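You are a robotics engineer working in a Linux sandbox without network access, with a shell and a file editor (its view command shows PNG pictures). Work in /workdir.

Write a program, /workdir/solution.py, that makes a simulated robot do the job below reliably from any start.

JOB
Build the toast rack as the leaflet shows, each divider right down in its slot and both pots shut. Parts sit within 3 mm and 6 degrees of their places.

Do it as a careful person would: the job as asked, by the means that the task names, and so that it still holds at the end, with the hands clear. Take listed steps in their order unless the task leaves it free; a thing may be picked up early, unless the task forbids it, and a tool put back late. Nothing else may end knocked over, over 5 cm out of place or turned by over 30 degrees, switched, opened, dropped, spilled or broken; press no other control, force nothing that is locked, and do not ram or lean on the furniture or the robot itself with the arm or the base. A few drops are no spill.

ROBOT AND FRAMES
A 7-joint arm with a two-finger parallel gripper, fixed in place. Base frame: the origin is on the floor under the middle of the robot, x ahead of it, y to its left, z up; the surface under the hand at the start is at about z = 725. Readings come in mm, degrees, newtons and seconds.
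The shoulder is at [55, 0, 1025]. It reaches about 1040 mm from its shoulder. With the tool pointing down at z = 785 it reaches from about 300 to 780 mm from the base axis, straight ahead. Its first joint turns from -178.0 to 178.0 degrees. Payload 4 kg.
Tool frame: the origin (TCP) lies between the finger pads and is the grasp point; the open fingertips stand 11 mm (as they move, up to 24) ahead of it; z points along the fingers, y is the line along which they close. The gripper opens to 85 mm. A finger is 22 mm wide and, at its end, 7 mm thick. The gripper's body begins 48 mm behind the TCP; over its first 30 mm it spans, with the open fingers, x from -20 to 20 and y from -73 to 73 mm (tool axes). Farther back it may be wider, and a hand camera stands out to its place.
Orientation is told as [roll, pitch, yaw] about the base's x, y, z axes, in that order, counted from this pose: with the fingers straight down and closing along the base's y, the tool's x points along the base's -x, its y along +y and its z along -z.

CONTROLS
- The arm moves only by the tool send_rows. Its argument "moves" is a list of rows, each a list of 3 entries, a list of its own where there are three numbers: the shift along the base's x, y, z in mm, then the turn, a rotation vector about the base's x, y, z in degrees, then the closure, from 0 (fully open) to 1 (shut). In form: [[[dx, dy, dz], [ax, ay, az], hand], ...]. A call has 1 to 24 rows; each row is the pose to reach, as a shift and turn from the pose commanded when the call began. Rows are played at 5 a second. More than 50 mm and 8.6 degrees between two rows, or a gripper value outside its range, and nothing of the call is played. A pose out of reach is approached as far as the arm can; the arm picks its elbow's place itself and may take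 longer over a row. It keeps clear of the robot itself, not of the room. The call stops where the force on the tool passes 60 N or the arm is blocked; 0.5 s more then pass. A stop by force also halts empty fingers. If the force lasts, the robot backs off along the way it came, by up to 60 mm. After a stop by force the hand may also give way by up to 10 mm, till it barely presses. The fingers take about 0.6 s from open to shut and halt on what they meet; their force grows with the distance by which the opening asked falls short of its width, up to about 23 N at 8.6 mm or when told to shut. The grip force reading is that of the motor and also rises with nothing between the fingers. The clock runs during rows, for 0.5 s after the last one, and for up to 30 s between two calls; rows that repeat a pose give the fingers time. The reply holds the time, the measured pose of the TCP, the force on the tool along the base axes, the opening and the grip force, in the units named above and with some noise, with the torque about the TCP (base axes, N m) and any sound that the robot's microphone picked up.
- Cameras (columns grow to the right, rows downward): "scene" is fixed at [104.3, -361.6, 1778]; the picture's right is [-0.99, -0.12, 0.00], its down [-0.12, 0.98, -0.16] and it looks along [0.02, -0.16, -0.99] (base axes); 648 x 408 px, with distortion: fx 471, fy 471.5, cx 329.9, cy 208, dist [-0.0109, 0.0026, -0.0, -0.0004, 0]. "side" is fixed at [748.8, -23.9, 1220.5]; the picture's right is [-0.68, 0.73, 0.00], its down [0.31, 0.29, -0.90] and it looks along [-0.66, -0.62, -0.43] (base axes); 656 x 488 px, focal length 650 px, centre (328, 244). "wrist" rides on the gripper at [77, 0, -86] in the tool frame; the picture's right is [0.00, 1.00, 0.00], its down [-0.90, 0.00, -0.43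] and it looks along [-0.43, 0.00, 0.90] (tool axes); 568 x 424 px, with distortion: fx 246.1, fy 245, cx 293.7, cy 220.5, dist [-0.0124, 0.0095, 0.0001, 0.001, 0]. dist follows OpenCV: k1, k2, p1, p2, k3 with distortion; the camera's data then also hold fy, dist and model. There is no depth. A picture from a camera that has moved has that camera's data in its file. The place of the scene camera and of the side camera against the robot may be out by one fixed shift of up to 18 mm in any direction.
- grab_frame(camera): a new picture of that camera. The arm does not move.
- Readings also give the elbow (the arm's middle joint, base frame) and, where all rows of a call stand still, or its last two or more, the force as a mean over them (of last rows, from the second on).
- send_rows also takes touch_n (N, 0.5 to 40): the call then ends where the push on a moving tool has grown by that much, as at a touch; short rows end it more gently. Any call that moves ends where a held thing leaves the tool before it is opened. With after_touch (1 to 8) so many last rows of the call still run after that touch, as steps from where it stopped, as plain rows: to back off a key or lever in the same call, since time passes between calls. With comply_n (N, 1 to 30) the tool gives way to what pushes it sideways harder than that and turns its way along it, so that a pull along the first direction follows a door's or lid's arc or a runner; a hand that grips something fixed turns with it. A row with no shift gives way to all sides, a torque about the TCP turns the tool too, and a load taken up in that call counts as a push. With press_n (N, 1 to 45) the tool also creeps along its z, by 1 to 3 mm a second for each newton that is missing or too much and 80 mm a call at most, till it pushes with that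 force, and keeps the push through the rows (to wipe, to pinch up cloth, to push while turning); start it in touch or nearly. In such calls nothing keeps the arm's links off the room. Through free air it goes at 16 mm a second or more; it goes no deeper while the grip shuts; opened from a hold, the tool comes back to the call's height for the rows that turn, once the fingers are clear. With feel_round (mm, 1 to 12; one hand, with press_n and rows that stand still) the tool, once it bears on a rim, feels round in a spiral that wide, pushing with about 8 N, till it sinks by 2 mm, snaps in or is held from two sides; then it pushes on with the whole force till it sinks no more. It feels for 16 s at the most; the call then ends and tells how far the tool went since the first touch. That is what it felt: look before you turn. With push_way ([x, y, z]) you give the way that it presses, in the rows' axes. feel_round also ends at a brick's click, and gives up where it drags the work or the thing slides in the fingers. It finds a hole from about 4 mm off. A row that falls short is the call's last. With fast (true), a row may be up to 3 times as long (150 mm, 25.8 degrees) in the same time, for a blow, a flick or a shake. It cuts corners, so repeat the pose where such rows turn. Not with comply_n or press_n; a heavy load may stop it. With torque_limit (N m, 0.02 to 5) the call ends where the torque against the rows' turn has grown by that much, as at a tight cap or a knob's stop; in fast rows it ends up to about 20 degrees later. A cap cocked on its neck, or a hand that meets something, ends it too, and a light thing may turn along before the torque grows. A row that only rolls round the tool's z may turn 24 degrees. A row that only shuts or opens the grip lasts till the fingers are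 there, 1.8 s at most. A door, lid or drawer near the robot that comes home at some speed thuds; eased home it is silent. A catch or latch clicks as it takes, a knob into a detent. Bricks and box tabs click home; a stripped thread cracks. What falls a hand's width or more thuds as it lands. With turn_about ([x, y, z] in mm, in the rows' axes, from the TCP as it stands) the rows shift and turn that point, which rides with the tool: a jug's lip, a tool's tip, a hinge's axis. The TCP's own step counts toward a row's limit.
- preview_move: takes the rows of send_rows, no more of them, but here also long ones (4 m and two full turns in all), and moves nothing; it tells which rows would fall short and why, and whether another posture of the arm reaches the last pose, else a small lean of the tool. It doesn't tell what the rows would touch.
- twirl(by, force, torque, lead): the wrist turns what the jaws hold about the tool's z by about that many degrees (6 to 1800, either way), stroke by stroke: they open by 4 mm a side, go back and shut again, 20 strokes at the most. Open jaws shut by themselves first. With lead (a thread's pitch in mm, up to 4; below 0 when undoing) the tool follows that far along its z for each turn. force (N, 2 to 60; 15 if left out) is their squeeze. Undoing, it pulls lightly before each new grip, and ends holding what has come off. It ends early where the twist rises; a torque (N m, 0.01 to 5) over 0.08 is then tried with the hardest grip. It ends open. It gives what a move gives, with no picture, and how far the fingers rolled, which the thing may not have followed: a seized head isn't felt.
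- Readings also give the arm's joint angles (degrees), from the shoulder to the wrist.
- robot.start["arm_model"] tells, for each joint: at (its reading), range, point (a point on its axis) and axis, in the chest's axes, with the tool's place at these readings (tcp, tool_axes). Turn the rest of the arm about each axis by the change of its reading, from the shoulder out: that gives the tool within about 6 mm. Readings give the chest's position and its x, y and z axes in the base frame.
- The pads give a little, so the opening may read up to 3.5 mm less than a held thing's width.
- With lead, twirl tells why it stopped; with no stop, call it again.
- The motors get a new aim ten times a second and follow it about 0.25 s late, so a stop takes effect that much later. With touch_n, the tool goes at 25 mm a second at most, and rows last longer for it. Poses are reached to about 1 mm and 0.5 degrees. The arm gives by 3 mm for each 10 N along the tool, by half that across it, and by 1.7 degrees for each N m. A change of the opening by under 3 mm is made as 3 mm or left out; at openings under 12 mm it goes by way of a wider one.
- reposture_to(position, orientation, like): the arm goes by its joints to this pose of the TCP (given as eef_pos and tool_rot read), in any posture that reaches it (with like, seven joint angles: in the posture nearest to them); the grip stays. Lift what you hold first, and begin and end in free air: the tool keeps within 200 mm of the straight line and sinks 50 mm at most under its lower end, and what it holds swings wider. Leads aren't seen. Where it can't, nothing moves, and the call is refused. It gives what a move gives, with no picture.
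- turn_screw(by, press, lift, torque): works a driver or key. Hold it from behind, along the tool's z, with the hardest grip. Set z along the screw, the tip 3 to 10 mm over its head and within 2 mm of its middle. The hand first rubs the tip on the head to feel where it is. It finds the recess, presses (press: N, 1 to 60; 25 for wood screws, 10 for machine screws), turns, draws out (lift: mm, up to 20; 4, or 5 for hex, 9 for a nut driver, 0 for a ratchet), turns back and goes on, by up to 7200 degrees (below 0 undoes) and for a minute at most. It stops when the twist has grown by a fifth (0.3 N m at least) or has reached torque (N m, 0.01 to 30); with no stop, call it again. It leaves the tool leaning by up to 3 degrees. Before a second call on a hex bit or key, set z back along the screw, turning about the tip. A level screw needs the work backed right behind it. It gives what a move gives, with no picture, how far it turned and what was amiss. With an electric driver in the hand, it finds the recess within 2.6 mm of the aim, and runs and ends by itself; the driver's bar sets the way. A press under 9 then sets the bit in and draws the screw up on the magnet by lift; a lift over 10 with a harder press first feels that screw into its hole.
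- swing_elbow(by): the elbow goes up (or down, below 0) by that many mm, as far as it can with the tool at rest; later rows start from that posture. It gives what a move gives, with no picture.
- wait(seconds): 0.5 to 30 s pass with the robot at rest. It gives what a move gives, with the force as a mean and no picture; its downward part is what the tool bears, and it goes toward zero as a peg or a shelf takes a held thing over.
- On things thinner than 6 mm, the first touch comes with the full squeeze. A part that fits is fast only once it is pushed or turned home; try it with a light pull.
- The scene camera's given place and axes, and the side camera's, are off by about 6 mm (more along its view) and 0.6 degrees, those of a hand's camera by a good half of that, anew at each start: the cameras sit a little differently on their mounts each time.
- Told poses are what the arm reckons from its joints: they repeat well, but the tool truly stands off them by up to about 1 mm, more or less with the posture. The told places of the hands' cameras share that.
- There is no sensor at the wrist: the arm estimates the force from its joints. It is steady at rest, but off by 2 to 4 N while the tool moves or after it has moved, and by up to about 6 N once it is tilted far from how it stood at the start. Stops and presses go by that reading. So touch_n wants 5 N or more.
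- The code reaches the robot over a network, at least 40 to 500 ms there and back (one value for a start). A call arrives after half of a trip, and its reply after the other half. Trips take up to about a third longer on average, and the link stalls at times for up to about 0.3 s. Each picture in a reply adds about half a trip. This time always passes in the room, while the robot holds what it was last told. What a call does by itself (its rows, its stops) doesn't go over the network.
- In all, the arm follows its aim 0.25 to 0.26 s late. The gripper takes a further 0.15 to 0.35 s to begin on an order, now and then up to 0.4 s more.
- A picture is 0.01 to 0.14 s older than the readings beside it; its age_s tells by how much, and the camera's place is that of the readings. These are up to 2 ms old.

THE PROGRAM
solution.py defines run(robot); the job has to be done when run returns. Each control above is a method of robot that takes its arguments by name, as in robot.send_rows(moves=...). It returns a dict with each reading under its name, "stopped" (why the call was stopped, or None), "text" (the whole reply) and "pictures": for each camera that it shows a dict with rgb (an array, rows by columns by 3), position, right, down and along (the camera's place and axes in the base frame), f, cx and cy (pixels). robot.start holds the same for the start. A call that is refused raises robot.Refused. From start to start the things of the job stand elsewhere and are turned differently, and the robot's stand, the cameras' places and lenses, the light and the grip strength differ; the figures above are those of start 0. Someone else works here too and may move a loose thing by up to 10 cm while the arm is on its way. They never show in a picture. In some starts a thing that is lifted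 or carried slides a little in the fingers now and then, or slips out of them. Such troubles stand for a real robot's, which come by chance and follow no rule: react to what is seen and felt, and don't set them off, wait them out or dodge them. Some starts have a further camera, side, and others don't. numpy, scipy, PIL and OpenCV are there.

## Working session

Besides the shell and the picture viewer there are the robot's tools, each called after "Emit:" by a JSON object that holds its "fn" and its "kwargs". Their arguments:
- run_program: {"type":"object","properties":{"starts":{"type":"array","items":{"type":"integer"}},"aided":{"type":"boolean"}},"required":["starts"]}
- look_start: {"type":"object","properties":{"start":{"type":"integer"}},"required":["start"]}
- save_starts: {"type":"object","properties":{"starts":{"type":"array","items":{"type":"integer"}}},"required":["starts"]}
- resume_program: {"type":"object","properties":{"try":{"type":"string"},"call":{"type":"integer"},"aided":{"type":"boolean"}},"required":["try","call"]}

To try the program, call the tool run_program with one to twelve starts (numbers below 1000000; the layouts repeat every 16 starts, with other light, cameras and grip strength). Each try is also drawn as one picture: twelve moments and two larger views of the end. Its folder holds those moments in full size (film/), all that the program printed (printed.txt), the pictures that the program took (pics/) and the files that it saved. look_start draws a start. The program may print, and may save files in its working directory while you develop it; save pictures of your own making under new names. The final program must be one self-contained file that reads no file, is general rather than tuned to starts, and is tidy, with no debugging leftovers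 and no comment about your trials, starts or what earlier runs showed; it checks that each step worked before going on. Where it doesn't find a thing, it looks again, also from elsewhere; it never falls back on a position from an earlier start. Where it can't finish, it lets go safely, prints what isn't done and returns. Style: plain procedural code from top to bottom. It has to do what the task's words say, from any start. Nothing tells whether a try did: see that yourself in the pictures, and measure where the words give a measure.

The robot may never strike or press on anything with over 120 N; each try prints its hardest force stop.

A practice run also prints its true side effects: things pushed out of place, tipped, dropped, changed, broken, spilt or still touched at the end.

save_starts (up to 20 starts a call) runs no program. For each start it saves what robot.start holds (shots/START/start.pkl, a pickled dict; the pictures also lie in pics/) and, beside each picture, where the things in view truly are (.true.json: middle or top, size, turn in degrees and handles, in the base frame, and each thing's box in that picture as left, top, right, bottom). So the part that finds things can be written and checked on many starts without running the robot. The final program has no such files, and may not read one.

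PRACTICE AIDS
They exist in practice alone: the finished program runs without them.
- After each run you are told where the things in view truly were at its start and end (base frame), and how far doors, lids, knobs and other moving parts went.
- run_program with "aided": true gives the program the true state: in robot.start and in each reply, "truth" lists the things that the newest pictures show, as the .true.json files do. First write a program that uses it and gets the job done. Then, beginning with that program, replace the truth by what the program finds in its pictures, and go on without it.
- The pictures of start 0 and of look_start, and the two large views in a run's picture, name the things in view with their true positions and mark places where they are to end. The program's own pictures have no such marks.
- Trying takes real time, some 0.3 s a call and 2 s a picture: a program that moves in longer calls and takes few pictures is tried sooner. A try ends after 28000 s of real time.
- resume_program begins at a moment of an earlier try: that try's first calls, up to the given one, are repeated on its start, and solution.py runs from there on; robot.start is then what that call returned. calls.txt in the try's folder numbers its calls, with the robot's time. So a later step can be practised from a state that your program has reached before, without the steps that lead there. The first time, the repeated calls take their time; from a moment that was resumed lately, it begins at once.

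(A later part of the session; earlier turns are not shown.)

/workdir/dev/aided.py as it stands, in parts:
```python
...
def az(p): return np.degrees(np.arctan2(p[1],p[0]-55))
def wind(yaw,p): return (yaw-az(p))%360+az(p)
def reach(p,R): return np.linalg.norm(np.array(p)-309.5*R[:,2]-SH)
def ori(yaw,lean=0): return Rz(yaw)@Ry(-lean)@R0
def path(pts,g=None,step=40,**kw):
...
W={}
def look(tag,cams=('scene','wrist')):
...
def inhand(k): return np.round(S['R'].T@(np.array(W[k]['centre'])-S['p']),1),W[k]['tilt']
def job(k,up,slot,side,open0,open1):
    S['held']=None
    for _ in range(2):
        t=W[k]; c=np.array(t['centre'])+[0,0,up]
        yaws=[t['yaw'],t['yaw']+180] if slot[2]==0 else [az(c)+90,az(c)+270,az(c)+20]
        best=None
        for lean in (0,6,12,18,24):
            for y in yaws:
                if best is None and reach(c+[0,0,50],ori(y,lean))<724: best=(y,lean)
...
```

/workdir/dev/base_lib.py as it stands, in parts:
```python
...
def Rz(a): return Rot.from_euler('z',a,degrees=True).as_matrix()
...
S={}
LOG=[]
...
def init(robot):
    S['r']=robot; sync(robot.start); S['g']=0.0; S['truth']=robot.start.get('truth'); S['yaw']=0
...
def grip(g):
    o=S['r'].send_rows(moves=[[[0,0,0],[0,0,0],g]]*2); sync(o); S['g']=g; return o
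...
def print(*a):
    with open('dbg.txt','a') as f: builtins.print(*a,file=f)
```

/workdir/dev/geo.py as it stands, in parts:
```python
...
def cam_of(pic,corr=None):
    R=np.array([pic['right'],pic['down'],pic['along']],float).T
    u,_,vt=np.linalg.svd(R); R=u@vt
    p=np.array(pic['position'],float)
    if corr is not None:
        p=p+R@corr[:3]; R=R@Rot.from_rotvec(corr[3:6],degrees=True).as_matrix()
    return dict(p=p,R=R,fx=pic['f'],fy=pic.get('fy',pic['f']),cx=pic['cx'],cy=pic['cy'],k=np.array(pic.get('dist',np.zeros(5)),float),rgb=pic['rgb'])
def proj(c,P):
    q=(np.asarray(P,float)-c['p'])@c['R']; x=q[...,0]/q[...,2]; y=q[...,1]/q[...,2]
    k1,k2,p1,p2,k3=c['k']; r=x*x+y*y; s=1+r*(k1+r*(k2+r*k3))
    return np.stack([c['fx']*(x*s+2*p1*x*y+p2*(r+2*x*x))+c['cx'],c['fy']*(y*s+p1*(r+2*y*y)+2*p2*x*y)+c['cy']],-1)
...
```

Emit:
{"fn": "run_program", "kwargs": {"starts": [0,1,2,3,4,5,6,7,8,9,10,11], "aided": true}}

```text
start 0: the program ran to its end; ended at 272 s after 157 calls; force stops 0; side effects: none; picture: runs/007_start0/film.png
truly, at the start (base frame, mm): toast rack base middle [55.0, -612.0, 735.0], turned 80.0 degrees; brass ring handle middle [-219.0, -606.0, 800.0], turned -180.0 degrees; tall walnut divider middle [352.0, -655.0, 780.0], turned -176.0 degrees; tall walnut divider middle [256.0, -661.0, 780.0], turned -176.0 degrees; medium cherry divider middle [400.0, -652.0, 772.0], turned -176.0 degrees; medium cherry divider middle [-267.0, -607.0, 772.0], turned -180.0 degrees; low maple divider middle [304.0, -658.0, 765.0], turned -176.0 degrees; low maple divider middle [-171.0, -606.0, 765.0], turned -180.0 degrees; yellow butter pot middle [-180.0, -510.0, 751.0], turned -49.0 degrees; yellow pot lid middle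 [387.0, -435.0, 745.0], turned -26.0 degrees; red jam pot middle [263.0, -471.0, 751.0], turned 157.0 degrees; red pot lid middle [-114.0, -672.0, 745.0], turned 165.0 degrees; pink prep board middle [323.0, -587.0, 736.0], turned -176.0 degrees; purple prep board middle [-219.0, -536.0, 736.0], turned -180.0 degrees
truly, at the end (base frame, mm): toast rack base middle [55.0, -612.0, 735.0], turned 80.0 degrees; brass ring handle middle [19.0, -602.0, 797.0], turned 80.0 degrees; tall walnut divider middle [321.0, -725.0, 741.0], turned 94.0 degrees; tall walnut divider middle [23.0, -579.0, 777.0], turned -100.0 degrees; medium cherry divider middle [20.0, -591.0, 780.0], turned -100.0 degrees; medium cherry divider middle [27.0, -557.0, 769.0], turned -99.0 degrees; low maple divider middle [6.0, -680.0, 762.0], turned 81.0 degrees; low maple divider middle [31.0, -532.0, 762.0], turned -100.0 degrees; yellow butter pot middle [-175.0, -485.0, 756.0], turned -14.0 degrees; yellow pot lid middle [89.0, -664.0, 748.0], turned 109.0 degrees; red jam pot middle [104.0, -574.0, 754.0], turned -58.0 degrees; red pot lid middle [104.0, -575.0, 778.0], turned -11.0 degrees; pink prep board middle [323.0, -585.0, 736.0], turned -176.0 degrees; toast rack leaflet middle [77.0, -889.0, 858.0], turned 177.0 degrees; purple prep board middle [-219.0, -536.0, 736.0], turned -180.0 degrees

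start 1: the program ran to its end; ended at 277 s after 171 calls; force stops 0; side effects: none; picture: runs/007_start1/film.png
truly, at the start (base frame, mm): toast rack base middle [88.0, -566.0, 735.0], turned -168.0 degrees; brass ring handle middle [-217.0, -636.0, 800.0], turned 169.0 degrees; tall walnut divider middle [359.0, -567.0, 780.0], turned 179.0 degrees; tall walnut divider middle [263.0, -566.0, 780.0], turned 179.0 degrees; medium cherry divider middle [407.0, -568.0, 772.0], turned 179.0 degrees; medium cherry divider middle [-264.0, -627.0, 772.0], turned 169.0 degrees; low maple divider middle [311.0, -567.0, 765.0], turned 179.0 degrees; low maple divider middle [-170.0, -646.0, 765.0], turned 169.0 degrees; yellow butter pot middle [-91.0, -642.0, 748.0], turned -153.0 degrees; yellow pot lid middle [251.0, -483.0, 745.0], turned -178.0 degrees; red jam pot middle [291.0, -421.0, 751.0], turned 179.0 degrees; red pot lid middle [-245.0, -450.0, 745.0], turned 147.0 degrees; purple prep board middle [-203.0, -568.0, 736.0], turned 169.0 degrees
truly, at the end (base frame, mm): toast rack base middle [88.0, -566.0, 735.0], turned -168.0 degrees; brass ring handle middle [95.0, -602.0, 797.0], turned -169.0 degrees; tall walnut divider middle [120.0, -597.0, 777.0], turned -168.0 degrees; tall walnut divider middle [71.0, -607.0, 777.0], turned 12.0 degrees; medium cherry divider middle [144.0, -591.0, 769.0], turned -168.0 degrees; medium cherry divider middle [46.0, -612.0, 769.0], turned 12.0 degrees; low maple divider middle [168.0, -587.0, 762.0], turned -168.0 degrees; low maple divider middle [21.0, -614.0, 767.0], turned 12.0 degrees; yellow butter pot middle [124.0, -516.0, 754.0], turned 140.0 degrees; yellow pot lid middle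 [123.0, -516.0, 778.0], turned 82.0 degrees; red jam pot middle [35.0, -534.0, 754.0], turned 70.0 degrees; red pot lid middle [35.0, -535.0, 778.0], turned 102.0 degrees; purple prep board middle [-203.0, -567.0, 736.0], turned 169.0 degrees; pink prep board middle [335.0, -497.0, 736.0], turned 179.0 degrees; toast rack leaflet middle [-4.0, -922.0, 858.0], turned -166.0 degrees

start 2: the program ran to its end; ended at 373 s after 179 calls; force stops 0; side effects: none; picture: runs/007_start2/film.png
truly, at the start (base frame, mm): toast rack base middle [373.0, -417.0, 735.0], turned 146.0 degrees; brass ring handle middle [296.0, -667.0, 800.0], turned -133.0 degrees; tall walnut divider middle [683.0, -277.0, 780.0], turned -122.0 degrees; tall walnut divider middle [632.0, -358.0, 780.0], turned -122.0 degrees; medium cherry divider middle [709.0, -236.0, 772.0], turned -122.0 degrees; medium cherry divider middle [263.0, -703.0, 772.0], turned -133.0 degrees; low maple divider middle [658.0, -317.0, 765.0], turned -122.0 degrees; low maple divider middle [328.0, -632.0, 765.0], turned -133.0 degrees; yellow butter pot middle [224.0, -488.0, 751.0], turned -42.0 degrees; yellow pot lid middle [745.0, -347.0, 743.0], turned -58.0 degrees; red jam pot middle [484.0, -257.0, 751.0], turned 120.0 degrees; red pot lid middle [105.0, -629.0, 745.0], turned 48.0 degrees; purple prep board middle [244.0, -620.0, 736.0], turned -133.0 degrees
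truly, at the end (base frame, mm): toast rack base middle [373.0, -417.0, 735.0], turned 146.0 degrees; brass ring handle middle [352.0, -447.0, 797.0], turned 146.0 degrees; tall walnut divider middle [373.0, -461.0, 777.0], turned 146.0 degrees; tall walnut divider middle [331.0, -433.0, 777.0], turned -34.0 degrees; medium cherry divider middle [394.0, -475.0, 769.0], turned 146.0 degrees; medium cherry divider middle [311.0, -419.0, 769.0], turned -34.0 degrees; low maple divider middle [415.0, -489.0, 762.0], turned 146.0 degrees; low maple divider middle [290.0, -405.0, 762.0], turned -34.0 degrees; yellow butter pot middle [434.0, -407.0, 754.0], turned 175.0 degrees; yellow pot lid middle [434.0, -407.0, 778.0], turned -165.0 degrees; red jam pot middle [359.0, -357.0, 754.0], turned -63.0 degrees; red pot lid middle [359.0, -357.0, 778.0], turned -81.0 degrees; pink prep board middle [610.0, -260.0, 736.0], turned -122.0 degrees; purple prep board middle [244.0, -620.0, 736.0], turned -133.0 degrees

start 3: the program ran to its end; ended at 310 s after 178 calls; force stops 0; side effects: none; picture: runs/007_start3/film.png
truly, at the start (base frame, mm): toast rack base middle [20.0, -574.0, 735.0], turned 88.0 degrees; brass ring handle middle [-240.0, -611.0, 800.0], turned -179.0 degrees; tall walnut divider middle [313.0, -578.0, 780.0], turned -172.0 degrees; tall walnut divider middle [218.0, -592.0, 780.0], turned -172.0 degrees; medium cherry divider middle [361.0, -572.0, 772.0], turned -172.0 degrees; medium cherry divider middle [-288.0, -612.0, 772.0], turned -179.0 degrees; low maple divider middle [266.0, -585.0, 765.0], turned -172.0 degrees; low maple divider middle [-192.0, -610.0, 765.0], turned -179.0 degrees; yellow butter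 pot middle [-170.0, -537.0, 751.0], turned -71.0 degrees; yellow pot lid middle [202.0, -363.0, 743.0], turned -79.0 degrees; red jam pot middle [214.0, -488.0, 751.0], turned 18.0 degrees; red pot lid middle [-365.0, -426.0, 742.0], turned 110.0 degrees; purple prep board middle [-242.0, -541.0, 736.0], turned -179.0 degrees
truly, at the end (base frame, mm): toast rack base middle [20.0, -574.0, 735.0], turned 88.0 degrees; brass ring handle middle [-16.0, -573.0, 797.0], turned 88.0 degrees; tall walnut divider middle [-18.0, -598.0, 777.0], turned 88.0 degrees; tall walnut divider middle [-15.0, -548.0, 777.0], turned -92.0 degrees; medium cherry divider middle [-18.0, -623.0, 769.0], turned 88.0 degrees; medium cherry divider middle [-15.0, -523.0, 769.0], turned -92.0 degrees; low maple divider middle [-19.0, -648.0, 762.0], turned 88.0 degrees; low maple divider middle [-13.0, -498.0, 762.0], turned -92.0 degrees; yellow butter pot middle [60.0, -620.0, 754.0], turned 130.0 degrees; yellow pot lid middle [61.0, -621.0, 778.0], turned 77.0 degrees; red jam pot middle [65.0, -531.0, 754.0], turned 178.0 degrees; red pot lid middle [64.0, -532.0, 778.0], turned -29.0 degrees; pink prep board middle [280.0, -511.0, 736.0], turned -172.0 degrees; purple prep board middle [-242.0, -541.0, 736.0], turned -179.0 degrees; toast rack leaflet middle [-80.0, -929.0, 858.0], turned 174.0 degrees

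start 4: the program ran to its end; ended at 248 s after 168 calls; force stops 0; side effects: none; picture: runs/007_start4/film.png
truly, at the start (base frame, mm): toast rack base middle [30.0, -628.0, 735.0], turned -177.0 degrees; brass ring handle middle [-261.0, -583.0, 800.0], turned -173.0 degrees; tall walnut divider middle [300.0, -604.0, 780.0], turned 167.0 degrees; tall walnut divider middle [207.0, -582.0, 780.0], turned 167.0 degrees; medium cherry divider middle [347.0, -615.0, 772.0], turned 167.0 degrees; medium cherry divider middle [-309.0, -588.0, 772.0], turned -173.0 degrees; low maple divider middle [253.0, -593.0, 765.0], turned 167.0 degrees; low maple divider middle [-213.0, -577.0, 765.0], turned -173.0 degrees; yellow butter pot middle [-278.0, -371.0, 751.0], turned 97.0 degrees; yellow pot lid middle [438.0, -427.0, 743.0], turned -46.0 degrees; red jam pot middle [250.0, -475.0, 751.0], turned -178.0 degrees; red pot lid middle [-176.0, -405.0, 745.0], turned -92.0 degrees; pink prep board middle [293.0, -531.0, 736.0], turned 167.0 degrees
truly, at the end (base frame, mm): toast rack base middle [30.0, -628.0, 735.0], turned -177.0 degrees; brass ring handle middle [-271.0, -500.0, 764.0], turned -173.0 degrees; tall walnut divider middle [57.0, -663.0, 777.0], turned -177.0 degrees; tall walnut divider middle [6.0, -666.0, 777.0], turned 3.0 degrees; medium cherry divider middle [81.0, -662.0, 769.0], turned -177.0 degrees; medium cherry divider middle [-19.0, -667.0, 769.0], turned 3.0 degrees; low maple divider middle [106.0, -661.0, 762.0], turned -177.0 degrees; low maple divider middle [-44.0, -668.0, 762.0], turned 3.0 degrees; yellow butter pot middle [73.0, -584.0, 754.0], turned 52.0 degrees; yellow pot lid middle [73.0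, -584.0, 778.0], turned -166.0 degrees; red jam pot middle [-18.0, -588.0, 754.0], turned 73.0 degrees; red pot lid middle [-17.0, -589.0, 778.0], turned -147.0 degrees; purple prep board middle [-269.0, -513.0, 736.0], turned -173.0 degrees; pink prep board middle [293.0, -530.0, 736.0], turned 167.0 degrees; toast rack leaflet middle [4.0, -948.0, 858.0], turned -163.0 degrees; green beaker middle [-405.0, -730.0, 769.0], turned -180.0 degrees

start 5: the program ran to its end; ended at 296 s after 180 calls; force stops 0; side effects: none; picture: runs/007_start5/film.png
truly, at the start (base frame, mm): toast rack base middle [157.0, -507.0, 735.0], turned 163.0 degrees; brass ring handle middle [-124.0, -621.0, 800.0], turned 178.0 degrees; tall walnut divider middle [467.0, -605.0, 780.0], turned 179.0 degrees; tall walnut divider middle [371.0, -605.0, 780.0], turned 179.0 degrees; medium cherry divider middle [515.0, -606.0, 772.0], turned 179.0 degrees; medium cherry divider middle [-172.0, -620.0, 772.0], turned 178.0 degrees; low maple divider middle [419.0, -605.0, 765.0], turned 179.0 degrees; low maple divider middle [-76.0, -623.0, 765.0], turned 178.0 degrees; yellow butter pot middle [-100.0, -530.0, 751.0], turned -13.0 degrees; yellow pot lid middle [333.0, -678.0, 745.0], turned 129.0 degrees; red jam pot middle [381.0, -482.0, 751.0], turned 101.0 degrees; red pot lid middle [-225.0, -524.0, 745.0], turned -141.0 degrees; pink prep board middle [443.0, -535.0, 736.0], turned 179.0 degrees
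truly, at the end (base frame, mm): toast rack base middle [157.0, -507.0, 735.0], turned 163.0 degrees; brass ring handle middle [147.0, -542.0, 797.0], turned 163.0 degrees; tall walnut divider middle [171.0, -549.0, 777.0], turned -17.0 degrees; tall walnut divider middle [123.0, -534.0, 777.0], turned -17.0 degrees; medium cherry divider middle [195.0, -557.0, 769.0], turned -17.0 degrees; medium cherry divider middle [99.0, -528.0, 769.0], turned -17.0 degrees; low maple divider middle [219.0, -563.0, 762.0], turned 163.0 degrees; low maple divider middle [75.0, -520.0, 762.0], turned -17.0 degrees; yellow butter pot middle [213.0, -479.0, 754.0], turned -104.0 degrees; yellow pot lid middle [213.0, -480.0, 778.0], turned 73.0 degrees; red jam pot middle [127.0, -453.0, 754.0], turned -41.0 degrees; red pot lid middle [127.0, -453.0, 778.0], turned 139.0 degrees; purple prep board middle [-122.0, -550.0, 736.0], turned 178.0 degrees; pink prep board middle [443.0, -535.0, 736.0], turned 180.0 degrees

start 6: the program ran to its end; ended at 265 s after 173 calls; force stops 0; side effects: none; picture: runs/007_start6/film.png
truly, at the start (base frame, mm): toast rack base middle [91.0, -476.0, 735.0], turned -13.0 degrees; brass ring handle middle [-188.0, -655.0, 800.0], turned -179.0 degrees; tall walnut divider middle [400.0, -615.0, 780.0], turned -171.0 degrees; tall walnut divider middle [305.0, -630.0, 780.0], turned -171.0 degrees; medium cherry divider middle [447.0, -607.0, 772.0], turned -171.0 degrees; medium cherry divider middle [-236.0, -655.0, 772.0], turned -179.0 degrees; low maple divider middle [352.0, -622.0, 765.0], turned -171.0 degrees; low maple divider middle [-140.0, -654.0, 765.0], turned -179.0 degrees; yellow butter pot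 middle [-122.0, -533.0, 751.0], turned 127.0 degrees; yellow pot lid middle [345.0, -394.0, 744.0], turned -77.0 degrees; red jam pot middle [314.0, -523.0, 751.0], turned 60.0 degrees; red pot lid middle [-106.0, -442.0, 745.0], turned -28.0 degrees; purple prep board middle [-188.0, -585.0, 736.0], turned -179.0 degrees; yellow beaker middle [-400.0, -635.0, 769.0], turned 180.0 degrees
truly, at the end (base frame, mm): toast rack base middle [91.0, -476.0, 735.0], turned -13.0 degrees; brass ring handle middle [99.0, -441.0, 797.0], turned -13.0 degrees; tall walnut divider middle [75.0, -435.0, 777.0], turned -13.0 degrees; tall walnut divider middle [124.0, -446.0, 777.0], turned 167.0 degrees; medium cherry divider middle [51.0, -429.0, 769.0], turned 167.0 degrees; medium cherry divider middle [148.0, -452.0, 769.0], turned 167.0 degrees; low maple divider middle [26.0, -424.0, 762.0], turned -13.0 degrees; low maple divider middle [172.0, -458.0, 762.0], turned 167.0 degrees; yellow butter pot middle [37.0, -507.0, 754.0], turned -137.0 degrees; yellow pot lid middle [38.0, -506.0, 778.0], turned -39.0 degrees; red jam pot middle [125.0, -527.0, 754.0], turned 110.0 degrees; red pot lid middle [125.0, -527.0, 778.0], turned 70.0 degrees; pink prep board middle [365.0, -549.0, 736.0], turned -171.0 degrees; purple prep board middle [-188.0, -584.0, 736.0], turned -180.0 degrees; toast rack leaflet middle [-2.0, -904.0, 858.0], turned -167.0 degrees

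start 7: the program ran to its end; ended at 293 s after 173 calls; force stops 0; side effects: none; picture: runs/007_start7/film.png
truly, at the start (base frame, mm): toast rack base middle [10.0, -520.0, 735.0], turned -60.0 degrees; brass ring handle middle [-260.0, -589.0, 800.0], turned -173.0 degrees; tall walnut divider middle [305.0, -639.0, 780.0], turned 178.0 degrees; tall walnut divider middle [209.0, -635.0, 780.0], turned 178.0 degrees; medium cherry divider middle [353.0, -641.0, 772.0], turned 178.0 degrees; medium cherry divider middle [-308.0, -595.0, 772.0], turned -173.0 degrees; low maple divider middle [257.0, -637.0, 765.0], turned 178.0 degrees; low maple divider middle [-213.0, -583.0, 765.0], turned -173.0 degrees; yellow butter pot middle [-201.0, -409.0, 751.0], turned -137.0 degrees; yellow pot lid middle [219.0, -352.0, 737.0], turned 173.0 degrees; red jam pot middle [228.0, -478.0, 751.0], turned -141.0 degrees; red pot lid middle [-374.0, -371.0, 742.0], turned 32.0 degrees; pink prep board middle [284.0, -568.0, 736.0], turned 178.0 degrees
truly, at the end (base frame, mm): toast rack base middle [10.0, -520.0, 735.0], turned -60.0 degrees; brass ring handle middle [42.0, -503.0, 797.0], turned -60.0 degrees; tall walnut divider middle [29.0, -481.0, 777.0], turned -60.0 degrees; tall walnut divider middle [54.0, -524.0, 777.0], turned 120.0 degrees; medium cherry divider middle [17.0, -459.0, 769.0], turned -60.0 degrees; medium cherry divider middle [66.0, -546.0, 769.0], turned 120.0 degrees; low maple divider middle [5.0, -437.0, 762.0], turned -60.0 degrees; low maple divider middle [79.0, -567.0, 762.0], turned 120.0 degrees; yellow butter pot middle [-48.0, -502.0, 754.0], turned -74.0 degrees; yellow pot lid middle [-49.0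, -503.0, 778.0], turned 178.0 degrees; red jam pot middle [-4.0, -580.0, 754.0], turned -131.0 degrees; red pot lid middle [-4.0, -581.0, 778.0], turned 120.0 degrees; purple prep board middle [-269.0, -519.0, 736.0], turned -173.0 degrees; pink prep board middle [284.0, -568.0, 736.0], turned 178.0 degrees; toast rack leaflet middle [37.0, -936.0, 858.0], turned -171.0 degrees

start 8: the program ran to its end; ended at 272 s after 173 calls; force stops 0; side effects: none; picture: runs/007_start8/film.png
truly, at the start (base frame, mm): toast rack base middle [290.0, -361.0, 735.0], turned -117.0 degrees; brass ring handle middle [185.0, -638.0, 800.0], turned -130.0 degrees; tall walnut divider middle [596.0, -221.0, 780.0], turned -132.0 degrees; tall walnut divider middle [532.0, -293.0, 780.0], turned -132.0 degrees; medium cherry divider middle [628.0, -185.0, 772.0], turned -132.0 degrees; medium cherry divider middle [154.0, -675.0, 772.0], turned -130.0 degrees; low maple divider middle [564.0, -257.0, 765.0], turned -132.0 degrees; low maple divider middle [216.0, -602.0, 765.0], turned -130.0 degrees; yellow butter pot middle [133.0, -493.0, 751.0], turned -1.0 degrees; yellow pot lid middle [349.0, -152.0, 743.0], turned 103.0 degrees; red jam pot middle [441.0, -176.0, 751.0], turned -132.0 degrees; red pot lid middle [65.0, -423.0, 743.0], turned -42.0 degrees; pink prep board middle [527.0, -192.0, 736.0], turned -132.0 degrees
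truly, at the end (base frame, mm): toast rack base middle [290.0, -361.0, 735.0], turned -117.0 degrees; brass ring handle middle [323.0, -378.0, 797.0], turned -117.0 degrees; tall walnut divider middle [334.0, -355.0, 777.0], turned -117.0 degrees; tall walnut divider middle [312.0, -400.0, 777.0], turned 63.0 degrees; medium cherry divider middle [346.0, -333.0, 769.0], turned -117.0 degrees; medium cherry divider middle [300.0, -422.0, 769.0], turned 63.0 degrees; low maple divider middle [357.0, -311.0, 762.0], turned -117.0 degrees; low maple divider middle [285.0, -443.0, 766.0], turned 63.0 degrees; yellow butter pot middle [274.0, -302.0, 754.0], turned -39.0 degrees; yellow pot lid middle [274.0, -302.0, 778.0], turned 11.0 degrees; red jam pot middle [232.0, -382.0, 754.0], turned 137.0 degrees; red pot lid middle [232.0, -381.0, 778.0], turned -52.0 degrees; purple prep board middle [131.0, -593.0, 736.0], turned -130.0 degrees; pink prep board middle [528.0, -192.0, 736.0], turned -132.0 degrees

start 9: the program ran to its end; ended at 312 s after 180 calls; force stops 0; side effects: none; picture: runs/007_start9/film.png
truly, at the start (base frame, mm): toast rack base middle [13.0, -451.0, 735.0], turned 164.0 degrees; brass ring handle middle [-274.0, -552.0, 800.0], turned 171.0 degrees; tall walnut divider middle [302.0, -516.0, 780.0], turned -180.0 degrees; tall walnut divider middle [206.0, -516.0, 780.0], turned -180.0 degrees; medium cherry divider middle [350.0, -516.0, 772.0], turned -180.0 degrees; medium cherry divider middle [-322.0, -544.0, 772.0], turned 171.0 degrees; low maple divider middle [254.0, -516.0, 765.0], turned -180.0 degrees; low maple divider middle [-227.0, -559.0, 765.0], turned 171.0 degrees; yellow butter pot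 middle [-247.0, -339.0, 751.0], turned -114.0 degrees; yellow pot lid middle [398.0, -593.0, 743.0], turned -102.0 degrees; red jam pot middle [232.0, -371.0, 751.0], turned -180.0 degrees; red pot lid middle [-375.0, -413.0, 742.0], turned 147.0 degrees; pink prep board middle [278.0, -446.0, 736.0], turned -180.0 degrees
truly, at the end (base frame, mm): toast rack base middle [13.0, -451.0, 735.0], turned 164.0 degrees; brass ring handle middle [3.0, -486.0, 797.0], turned 164.0 degrees; tall walnut divider middle [27.0, -493.0, 777.0], turned 164.0 degrees; tall walnut divider middle [-21.0, -479.0, 777.0], turned -16.0 degrees; medium cherry divider middle [51.0, -500.0, 769.0], turned 164.0 degrees; medium cherry divider middle [-45.0, -472.0, 769.0], turned -16.0 degrees; low maple divider middle [75.0, -507.0, 762.0], turned 164.0 degrees; low maple divider middle [-69.0, -465.0, 762.0], turned -16.0 degrees; yellow butter pot middle [68.0, -423.0, 754.0], turned -179.0 degrees; yellow pot lid middle [67.0, -423.0, 778.0], turned 132.0 degrees; red jam pot middle [-18.0, -398.0, 754.0], turned 48.0 degrees; red pot lid middle [-18.0, -397.0, 778.0], turned 85.0 degrees; purple prep board middle [-263.0, -482.0, 736.0], turned 171.0 degrees; pink prep board middle [278.0, -445.0, 736.0], turned -180.0 degrees; toast rack leaflet middle [-10.0, -840.0, 858.0], turned -178.0 degrees

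start 10: the program ran to its end; ended at 284 s after 168 calls; force stops 0; side effects: none; picture: runs/007_start10/film.png
truly, at the start (base frame, mm): toast rack base middle [106.0, -553.0, 735.0], turned -128.0 degrees; brass ring handle middle [-152.0, -522.0, 800.0], turned -178.0 degrees; tall walnut divider middle [410.0, -603.0, 780.0], turned -178.0 degrees; tall walnut divider middle [314.0, -607.0, 780.0], turned -178.0 degrees; medium cherry divider middle [458.0, -601.0, 772.0], turned -178.0 degrees; medium cherry divider middle [-200.0, -523.0, 772.0], turned -178.0 degrees; low maple divider middle [362.0, -605.0, 765.0], turned -178.0 degrees; low maple divider middle [-104.0, -520.0, 765.0], turned -178.0 degrees; yellow butter pot middle [-111.0, -310.0, 751.0], turned -143.0 degrees; yellow pot lid middle [322.0, -531.0, 745.0], turned 14.0 degrees; red jam pot middle [324.0, -424.0, 751.0], turned -122.0 degrees; red pot lid middle [-242.0, -602.0, 745.0], turned 142.0 degrees; purple prep board middle [-154.0, -452.0, 736.0], turned -178.0 degrees; yellow beaker middle [-400.0, -585.0, 769.0], turned 180.0 degrees; green beaker middle [-355.0, -680.0, 769.0], turned -180.0 degrees
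truly, at the end (base frame, mm): toast rack base middle [106.0, -553.0, 735.0], turned -128.0 degrees; brass ring handle middle [134.0, -576.0, 797.0], turned -128.0 degrees; tall walnut divider middle [150.0, -556.0, 777.0], turned -128.0 degrees; tall walnut divider middle [119.0, -595.0, 777.0], turned 52.0 degrees; medium cherry divider middle [165.0, -536.0, 769.0], turned 52.0 degrees; medium cherry divider middle [104.0, -615.0, 769.0], turned 52.0 degrees; low maple divider middle [181.0, -516.0, 762.0], turned -128.0 degrees; low maple divider middle [89.0, -635.0, 762.0], turned 52.0 degrees; yellow butter pot middle [101.0, -492.0, 754.0], turned -154.0 degrees; yellow pot lid middle [101.0, -491.0, 778.0], turned -50.0 degrees; red jam pot middle [45.0, -562.0, 754.0], turned 168.0 degrees; red pot lid middle [45.0, -562.0, 778.0], turned 130.0 degrees; purple prep board middle [-154.0, -451.0, 736.0], turned -178.0 degrees; toast rack leaflet middle [100.0, -835.0, 858.0], turned -178.0 degrees; pink prep board middle [383.0, -534.0, 736.0], turned -178.0 degrees; green beaker middle [-355.0, -680.0, 769.0], turned -180.0 degrees

start 11: the program ran to its end; ended at 258 s after 165 calls; force stops 0; side effects: none; picture: runs/007_start11/film.png
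truly, at the start (base frame, mm): toast rack base middle [176.0, -550.0, 735.0], turned 76.0 degrees; brass ring handle middle [-115.0, -606.0, 800.0], turned -173.0 degrees; tall walnut divider middle [465.0, -625.0, 780.0], turned -177.0 degrees; tall walnut divider middle [369.0, -630.0, 780.0], turned -177.0 degrees; medium cherry divider middle [513.0, -623.0, 772.0], turned -177.0 degrees; medium cherry divider middle [-163.0, -611.0, 772.0], turned -173.0 degrees; low maple divider middle [417.0, -628.0, 765.0], turned -177.0 degrees; low maple divider middle [-67.0, -600.0, 765.0], turned -173.0 degrees; yellow butter pot middle [-92.0, -366.0, 748.0], turned 21.0 degrees; yellow pot lid middle [500.0, -446.0, 745.0], turned -106.0 degrees; red jam pot middle [365.0, -449.0, 751.0], turned -167.0 degrees; red pot lid middle [-79.0, -689.0, 743.0], turned -58.0 degrees; purple prep board middle [-124.0, -536.0, 736.0], turned -173.0 degrees
truly, at the end (base frame, mm): toast rack base middle [176.0, -550.0, 735.0], turned 76.0 degrees; brass ring handle middle [141.0, -541.0, 797.0], turned 76.0 degrees; tall walnut divider middle [135.0, -565.0, 777.0], turned -104.0 degrees; tall walnut divider middle [147.0, -517.0, 777.0], turned -104.0 degrees; medium cherry divider middle [129.0, -589.0, 769.0], turned -104.0 degrees; medium cherry divider middle [153.0, -493.0, 769.0], turned -104.0 degrees; low maple divider middle [122.0, -614.0, 762.0], turned -104.0 degrees; low maple divider middle [159.0, -468.0, 762.0], turned -104.0 degrees; yellow butter pot middle [206.0, -604.0, 754.0], turned -150.0 degrees; yellow pot lid middle [206.0, -605.0, 778.0], turned 15.0 degrees; red jam pot middle [387.0, -476.0, 756.0], turned -142.0 degrees; red pot lid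 middle [228.0, -517.0, 749.0], turned 113.0 degrees; pink prep board middle [438.0, -557.0, 736.0], turned -177.0 degrees; purple prep board middle [-124.0, -536.0, 736.0], turned -173.0 degrees
```

```bash
cd /workdir && cat > dev/dist.py <<'E'
import sys,re,glob,numpy as np
for d in sorted(glob.glob(sys.argv[1]+'*'),key=lambda s:int(s.split('start')[1])):
    print(d); cur=None; ref=None
    for l in open(d+'/dbg.txt'):
        if ' grip ' in l and l.startswith('('): cur=l.split(')')[0][1:]; ref=None
        m=re.search(r'(lifted|above|pre) \(array\(\[(.*?)\]\), (\d+)\) ([\d.]+)',l)
        if m:
            v=np.array([float(a) for a in m[2].split(',')])
            exp={'brass':17.5,'tall':33.3,'medium':25.8,'low':18.3}.get(cur.split()[0][1:],10 if 'lid' not in cur else 22)
            if ref is None: ref=np.array([0,0,exp]) if np.abs(v-[0,0,exp]).max()>2.6 else v
            if np.abs(v-ref).max()>2.2 or int(m[3])>4: print('   ',cur,m[1],v,'tilt',m[3],'open',m[4])
            ref=v
        if 'MOVED' in l or 'LOST' in l or 'FALLEN' in l or ('TEXT' in l and 'changed by as much' not in l): print('   ',cur,'|',l.strip()[:230])
        m=re.search(r'placed \[(.*?)\] (\d+)',l)
        if m and (np.abs(np.array([float(a) for a in m[1].split()])).max()>3 or int(m[2])>2): print('   ',cur,l.strip())
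E
python3 dev/dist.py runs/007
```

```text
runs/007_start0
    'tall walnut divider', 1 above [ 0.9 -0.4 29.2] tilt 0 open 57.1
    'tall walnut divider', 0 | TEXT 66.6 ['stopped in row 6: the held thing left the tool; the commanded pose is now the measured one'] [345.2, -640.7, 931.0] 0.0 [0.3, -0.2, 0.4]
    'tall walnut divider', 0 lifted [ 49.4 -82.5 185.3] tilt 109 open 0.0
    'tall walnut divider', 0 | LOST
    'medium cherry divider', 0 lifted [ 8.1 -0.  24.6] tilt 0 open 57.1
    'medium cherry divider', 0 | MOVED 118.6 ('brass ring handle', 0) [19.0, -606.0, 797.0] 80.0 -> [17.0, -617.0, 797.0] 80.0 11
    'medium cherry divider', 0 pre [-5.2 -0.3 25. ] tilt 11 open 57.5
    'medium cherry divider', 0 | MOVED 121.0 ('brass ring handle', 0) [17.0, -617.0, 797.0] 80.0 -> [17.0, -614.0, 797.0] 80.0 8
    'medium cherry divider', 0 | MOVED 125.5 ('brass ring handle', 0) [17.0, -614.0, 797.0] 80.0 -> [19.0, -602.0, 797.0] 80.0 4
    'medium cherry divider', 0 | MOVED 125.5 ('tall walnut divider', 1) [23.0, -582.0, 777.0] -99.0 -> [23.0, -579.0, 777.0] -100.0 4
    'medium cherry divider', 0 placed [10.6 63.9 10.8] 15 -100.0
    'low maple divider', 0 lifted [ 0.1  0.2 19. ] tilt 5 open 57.1
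    'low maple divider', 0 above [ 0.8 -0.2 19.4] tilt 5 open 57.1
    'low maple divider', 0 pre [-0.3 -0.5 19.5] tilt 5 open 57.1
    'yellow butter pot', 0 lifted [  4.1  18.3 169.1] tilt 90 open 0.0
    'yellow butter pot', 0 | LOST
    'red jam pot', 0 lifted [-0.1 -0.1 30.2] tilt 1 open 45.9
    'yellow pot lid', 0 placed [  0.3  -0.4 -32.5] 0 109.0
runs/007_start1
    'tall walnut divider', 1 above [-0.7 -0.8 28. ] tilt 0 open 57.4
    'tall walnut divider', 1 pre [-0.8 -0.7 22.2] tilt 1 open 56.7
    'tall walnut divider', 0 lifted [-1.1  0.4 29.2] tilt 0 open 57.4
    'low maple divider', 1 placed [-1.2  3.3  5.2] 14 12.0
    'yellow butter pot', 0 lifted [-0.5  0.  10.1] tilt 15 open 45.6
    'yellow butter pot', 0 above [-0.6 -0.3 10.2] tilt 15 open 45.6
    'yellow butter pot', 0 pre [-1.1  0.8  9.6] tilt 15 open 45.6
    'yellow butter pot', 0 placed [-0.2 -0.6  3. ] 12 140.0
    'yellow pot lid', 0 | MOVED 250.2 ('yellow butter pot', 0) [123.0, -516.0, 758.0] 140.0 -> [124.0, -516.0, 754.0] 140.0 0
runs/007_start2
    'medium cherry divider', 1 lifted [ 5.2 -0.4 26.1] tilt 0 open 57.3
    'yellow pot lid', 0 lifted [ 4.4 -0.9 24.1] tilt 5 open 16.0
runs/007_start3
    'medium cherry divider', 1 above [-1.3  0.3 16.3] tilt 0 open 56.8
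    'yellow butter pot', 0 lifted [ 0.6 -0.4 17.3] tilt 2 open 46.1
runs/007_start4
    'brass ring handle', 0 | TEXT 12.6 ['stopped in row 6: the held thing left the tool; the commanded pose is now the measured one'] [-260.5, -583.3, 929.3] 43.3 [-0.3, -0.1, 0.4]
    'brass ring handle', 0 lifted [ -0.6 -85.1 164.7] tilt 105 open 43.3
    'brass ring handle', 0 above [-293.4 -181.7  185.6] tilt 105 open 0.0
    'brass ring handle', 0 | LOST
runs/007_start5
    'tall walnut divider', 0 lifted [ 7.2 -0.  33. ] tilt 0 open 57.1
    'medium cherry divider', 0 lifted [ 9.1  0.5 23.1] tilt 0 open 57.1
runs/007_start6
    'medium cherry divider', 1 lifted [ 3.5 -0.  24.9] tilt 1 open 57.1
runs/007_start7
runs/007_start8
    'low maple divider', 1 placed [-3.5  2.4  4.2] 9 63.0
    'red pot lid', 0 lifted [ 4.7 -1.4 21.6] tilt 3 open 15.9
runs/007_start9
    'yellow pot lid', 0 lifted [-2.9  0.  22.2] tilt 3 open 15.6
runs/007_start10
    'medium cherry divider', 1 lifted [-0.8  0.1 20.3] tilt 0 open 57.3
    'medium cherry divider', 0 lifted [ 3.3  0.3 25.1] tilt 0 open 57.3
runs/007_start11
    'tall walnut divider', 0 lifted [ 9.8 -0.7 32.2] tilt 0 open 57.2
    'medium cherry divider', 0 lifted [ 9.3 -0.4 24.3] tilt 1 open 57.2
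    'yellow butter pot', 0 lifted [0.2 0.  5.8] tilt 7 open 46.0
    'yellow butter pot', 0 above [0.2 0.8 6. ] tilt 7 open 46.0
    'yellow butter pot', 0 pre [0.  0.2 5.5] tilt 7 open 46.0
    'red jam pot', 0 lifted [ -3.2 -36.2 172.4] tilt 90 open 0.0
    'red jam pot', 0 | LOST
    'red pot lid', 0 placed [  0.2  -0.5 -31.5] 3 113.0
```

```bash
cd /workdir/dev && python3 - <<'E'
from geo import *
ims=[]
for run,want in (('007_start0',2),('007_start4',1),('007_start11',1)):
    L=pickle.load(open(f'../runs/{run}/log.pkl','rb'))
    for i,l in enumerate(L):
        if l['tag']=='lost' and l['cam']=='wrist':
            k=i-2 if run!='007_start4' else i-3
            ims.append(L[k]['pic']['rgb'][:,:,::-1])
cv2.imwrite('../pics/a.png',np.vstack([np.hstack(ims[:2]),np.hstack(ims[2:4])]))
# colour stats
import glob,collections
def samp(c,P):
    uv=proj(c,P); q=(np.array(P)-c['p'])@c['R']; h,w=c['rgb'].shape[:2]
    ok=(q[:,2]>0)&(uv[:,0]>1)&(uv[:,0]<w-2)&(uv[:,1]>1)&(uv[:,1]<(250 if w==568 else h-2))
    return c['rgb'][uv[ok,1].round().astype(int),uv[ok,0].round().astype(int)].astype(float)
for s in range(12):
    L=pickle.load(open(f'../runs/007_start{s}/log.pkl','rb')); C=collections.defaultdict(list)
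    for l in L:
        if l['cam']!='wrist': continue
        c=cam_of(l['pic'])
        for t in l['truth']:
            n=t['name']; R=Rz(t['yaw']); o=np.array(t['centre'])
            if t['tilt']>5: continue
            g=np.array([(a,b) for a in (-1,0,1) for b in (-1,0,1)],float)
            if 'divider' in n or 'handle' in n:
                if abs((c['p']-o)@R[:,0])<50 or abs((c['p']-o)@R[:,0])>110: continue
                P=o+np.c_[0*g[:,0],g[:,0]*12,g[:,1]*8]@R.T; n=n.split()[1] if 'divider' in n else 'brass'
            elif 'lid' in n: P=o+np.c_[g*10,-3+0*g[:,0]]; n=n.split()[0]
            elif 'board' in n: P=o+np.c_[g[:,0]*70,g[:,1]*40-50,-3+0*g[:,0]]@R.T; 
            elif 'base' in n: P=o+np.c_[g[:,0]*70,g[:,1]*5,10+0*g[:,0]]@R.T; n='marble'
            else: continue
            v=samp(c,P)
            if len(v)>4: C[n.split()[0]].append(np.median(v,0))
            if 'board' in n:
                v=samp(c,o+np.c_[g[:,0]*60,g[:,1]*10+180,-11+0*g[:,0]]@R.T)
                if len(v)>4: C['table'].append(np.median(v,0))
    out=''
    for n in ('marble','table','pink','purple','maple','brass','cherry','walnut','yellow','red'):
        v=np.log(np.array(C[n]).reshape(-1,3)+6); f=np.median(np.c_[v[:,0]-v[:,1],v[:,1]-v[:,2],np.exp(v.max(1))-6],0) if len(v) else np.zeros(3)
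        out+=f"{n[:3]} {f[0]:.2f} {f[1]:.2f} {f[2]:3.0f}|"
    print(out)
E
```

```text
mar 0.11 0.08 136|tab 0.30 0.37 151|pin 0.29 0.09 183|pur 0.16 -0.17 144|map 0.31 0.39 108|bra 0.36 0.73 115|che 0.65 0.42  87|wal 0.39 0.22  47|yel 0.26 0.86 174|red 0.92 0.14 183|
mar 0.07 0.09 122|tab 0.26 0.36 139|pin 0.25 0.14 155|pur 0.12 -0.16 157|map 0.34 0.48  74|bra 0.31 0.79  87|che 0.56 0.33  59|wal 0.28 0.25  39|yel 0.22 0.95 181|red 1.08 0.17 143|
mar 0.12 0.08 132|tab 0.30 0.39 144|pin 0.29 0.08 189|pur 0.17 -0.17 162|map 0.32 0.41 117|bra 0.36 0.78 112|che 0.69 0.45 106|wal 0.32 0.20  64|yel 0.24 0.92 183|red 0.96 0.15 175|
mar 0.03 0.03 126|tab 0.19 0.27 157|pin 0.23 0.05 166|pur 0.09 -0.22 162|map 0.28 0.31  90|bra 0.27 0.62  94|che 0.55 0.35  73|wal 0.22 0.14  49|yel 0.15 0.67 186|red 0.78 0.07 125|
mar 0.05 0.03 160|tab 0.24 0.32 151|pin 0.23 0.04 178|pur 0.11 -0.21 167|map 0.28 0.37  86|bra 0.35 0.35  85|che 0.58 0.30  77|wal 0.26 0.14  52|yel 0.19 0.94 182|red 0.96 0.14 194|
mar 0.09 0.06 113|tab 0.29 0.34 115|pin 0.30 0.07 131|pur 0.14 -0.22 134|map 0.29 0.32  78|bra 0.32 0.69  80|che 0.65 0.37  61|wal 0.33 0.19  44|yel 0.25 0.91 162|red 0.88 0.07 154|
mar 0.04 0.04 148|tab 0.22 0.28 150|pin 0.26 0.07 175|pur 0.11 -0.20 152|map 0.29 0.36  94|bra 0.30 0.64  89|che 0.56 0.35  74|wal 0.20 0.15  46|yel 0.19 0.88 198|red 0.92 0.14 166|
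mar 0.11 0.09 189|tab 0.26 0.35 184|pin 0.32 0.14 180|pur 0.14 -0.17 204|map 0.32 0.41 114|bra 0.36 0.72 116|che 0.68 0.49 102|wal 0.33 0.24  58|yel 0.26 1.04 193|red 1.25 0.25 154|
mar 0.07 0.07 126|tab 0.27 0.38 108|pin 0.28 0.09 141|pur 0.13 -0.17 131|map 0.25 0.39  89|bra 0.31 0.72  82|che 0.60 0.40  59|wal 0.25 0.17  39|yel 0.21 1.01 170|red 1.06 0.20 136|
mar 0.01 0.02 122|tab 0.18 0.24 130|pin 0.20 0.04 160|pur 0.06 -0.25 160|map 0.24 0.28  89|bra 0.22 0.65  86|che 0.49 0.30  64|wal 0.17 0.11  45|yel 0.17 0.85 182|red 0.82 0.04 105|
mar 0.12 0.14  94|tab 0.29 0.43  95|pin 0.29 0.21 115|pur 0.18 -0.13 127|map 0.33 0.51  71|bra 0.35 0.81  64|che 0.65 0.43  49|wal 0.39 0.30  35|yel 0.27 1.09 119|red 0.95 0.24 160|
mar 0.11 0.15 172|tab 0.32 0.46 137|pin 0.28 0.14 218|pur 0.15 -0.13 190|map 0.26 0.42 210|bra 0.36 0.75 114|che 0.63 0.45  95|wal 0.36 0.29  66|yel 0.25 1.09 202|red 1.07 0.27 166|
```

View /workdir/pics/a.png

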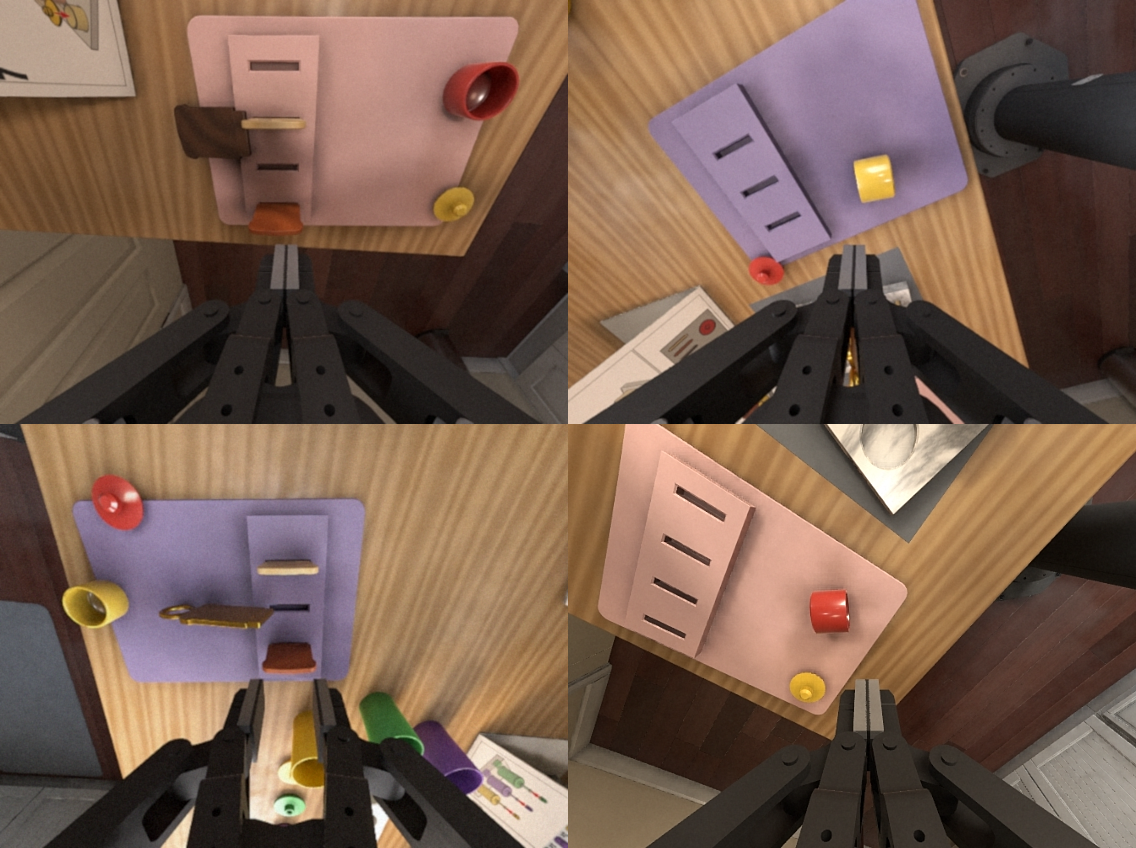

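```bash
cd /workdir && python3 - <<'E'
s=open('dev/aided.py').read()
s=s[:s.index('def job(')]
s+='''
def views(c,tag,n=3):
    a0=az(c)
    for a in (a0+70,a0+170,a0+280)[:n]:
        p=np.array([c[0],c[1],925])-Rz(a)@np.array([30,0,0.])
        path([([*S['p'][:2],max(925,S['p'][2])],S['yaw'],S['lean']),(p,a,0)],g=0); look(tag,('wrist',))
def run(robot):
  try:
    init(robot); S['lean']=0; S['yaw']=wind(0,S['p']); rng=np.random.default_rng(int(abs(S['p'][0])*10))
    for t in robot.start['truth']: W[(t['name'],len([k for k in W if k[0]==t['name']]))]=t
    b=np.array(W[('toast rack base',0)]['centre'])
    print(robot.preview_move(moves=[[[0,-100,0],[0,0,0],0],[[0,-600,0],[0,0,0],0],[[0,0,0],[0,0,170],0]]))
    a=az(b); p=np.array([55,0,1080])+Rz(a)@[430,0,0]
    for d in (-38,0,38):
        p=np.array([55,0,1060])+Rz(a+d)@[470,0,0]; path([(p,a+d+180,-20)]); look('survey')
    todo=[(('brass ring handle',0),17.5)]+[((n,i),H/2-10) for n,H in (('tall walnut divider',86.5),('medium cherry divider',71.5),('low maple divider',56.5)) for i in (1,0)]+[((n,0),u) for n,u in (('yellow butter pot',10),('red jam pot',10),('yellow pot lid',22),('red pot lid',22))]
    views(b,'base')
    for n in ('low maple divider',):
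        for i in (0,1): views(W[(n,i)]['centre'],'row',2)
    for k,up in todo:
        t=W[k]; c=np.array(t['centre'])+[0,0,up]; S['held']=None
        if 'pot' in k[0]: views(c,'pot '+k[0],2); t=W[k]; c=np.array(t['centre'])+[0,0,up]
        if t['tilt']>30: continue
        yaws=[t['yaw'],t['yaw']+180] if 'pot' not in k[0] else [az(c)+90,az(c)+270,az(c)+20]
        ok=[(y,lean) for lean in (0,6,12,18,24) for y in yaws if reach(c+[0,0,90],ori(y,lean))<724]
        if not ok: continue
        y,lean=ok[0]
        path([([*S['p'][:2],930],S['yaw'],S['lean']),([*c[:2],915],y,lean)],g=0.55 if 'lid' in k[0] else 0.12)
        path([(c+[0,0,40],y,lean),(c,y,lean)],step=25); grip(1.0); S['held']=k
        path([(c+[0,0,25],y,lean),([*c[:2],915],y,lean)],step=25); look('held '+k[0],('wrist',))
        f=rng.uniform(0.15,0.9); q=c+(b-c)*f; q[:2]+=rng.uniform(-40,40,2); q[2]=c[2]+rng.uniform(80,130)
        if 'maple' in k[0]: q[:2]=b[:2]+Rz(az(b))[:2,:2]@[rng.choice([-130,110]) if np.hypot(*b[:2])>540 else 170,rng.uniform(-150,150)]
        y+=rng.uniform(-90,90)
        path([([*q[:2],935],y,0),(q,y,rng.uniform(-20,20) if 'lid' not in k[0] else rng.uniform(40,55))]); grip(0); robot.wait(seconds=1)
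        look('x',('scene',)); path([([*S['p'][:2],935],y,0)]); look('x',('wrist',)); views(W[k]['centre'],'drop '+k[0]); print(k,W[k])
  finally:
    pickle.dump(LOG,open('log.pkl','wb'))
'''
open('dev/collect.py','w').write(s)
E
cat dev/base_lib.py dev/collect.py > solution.py
```

```text
(no output)
```

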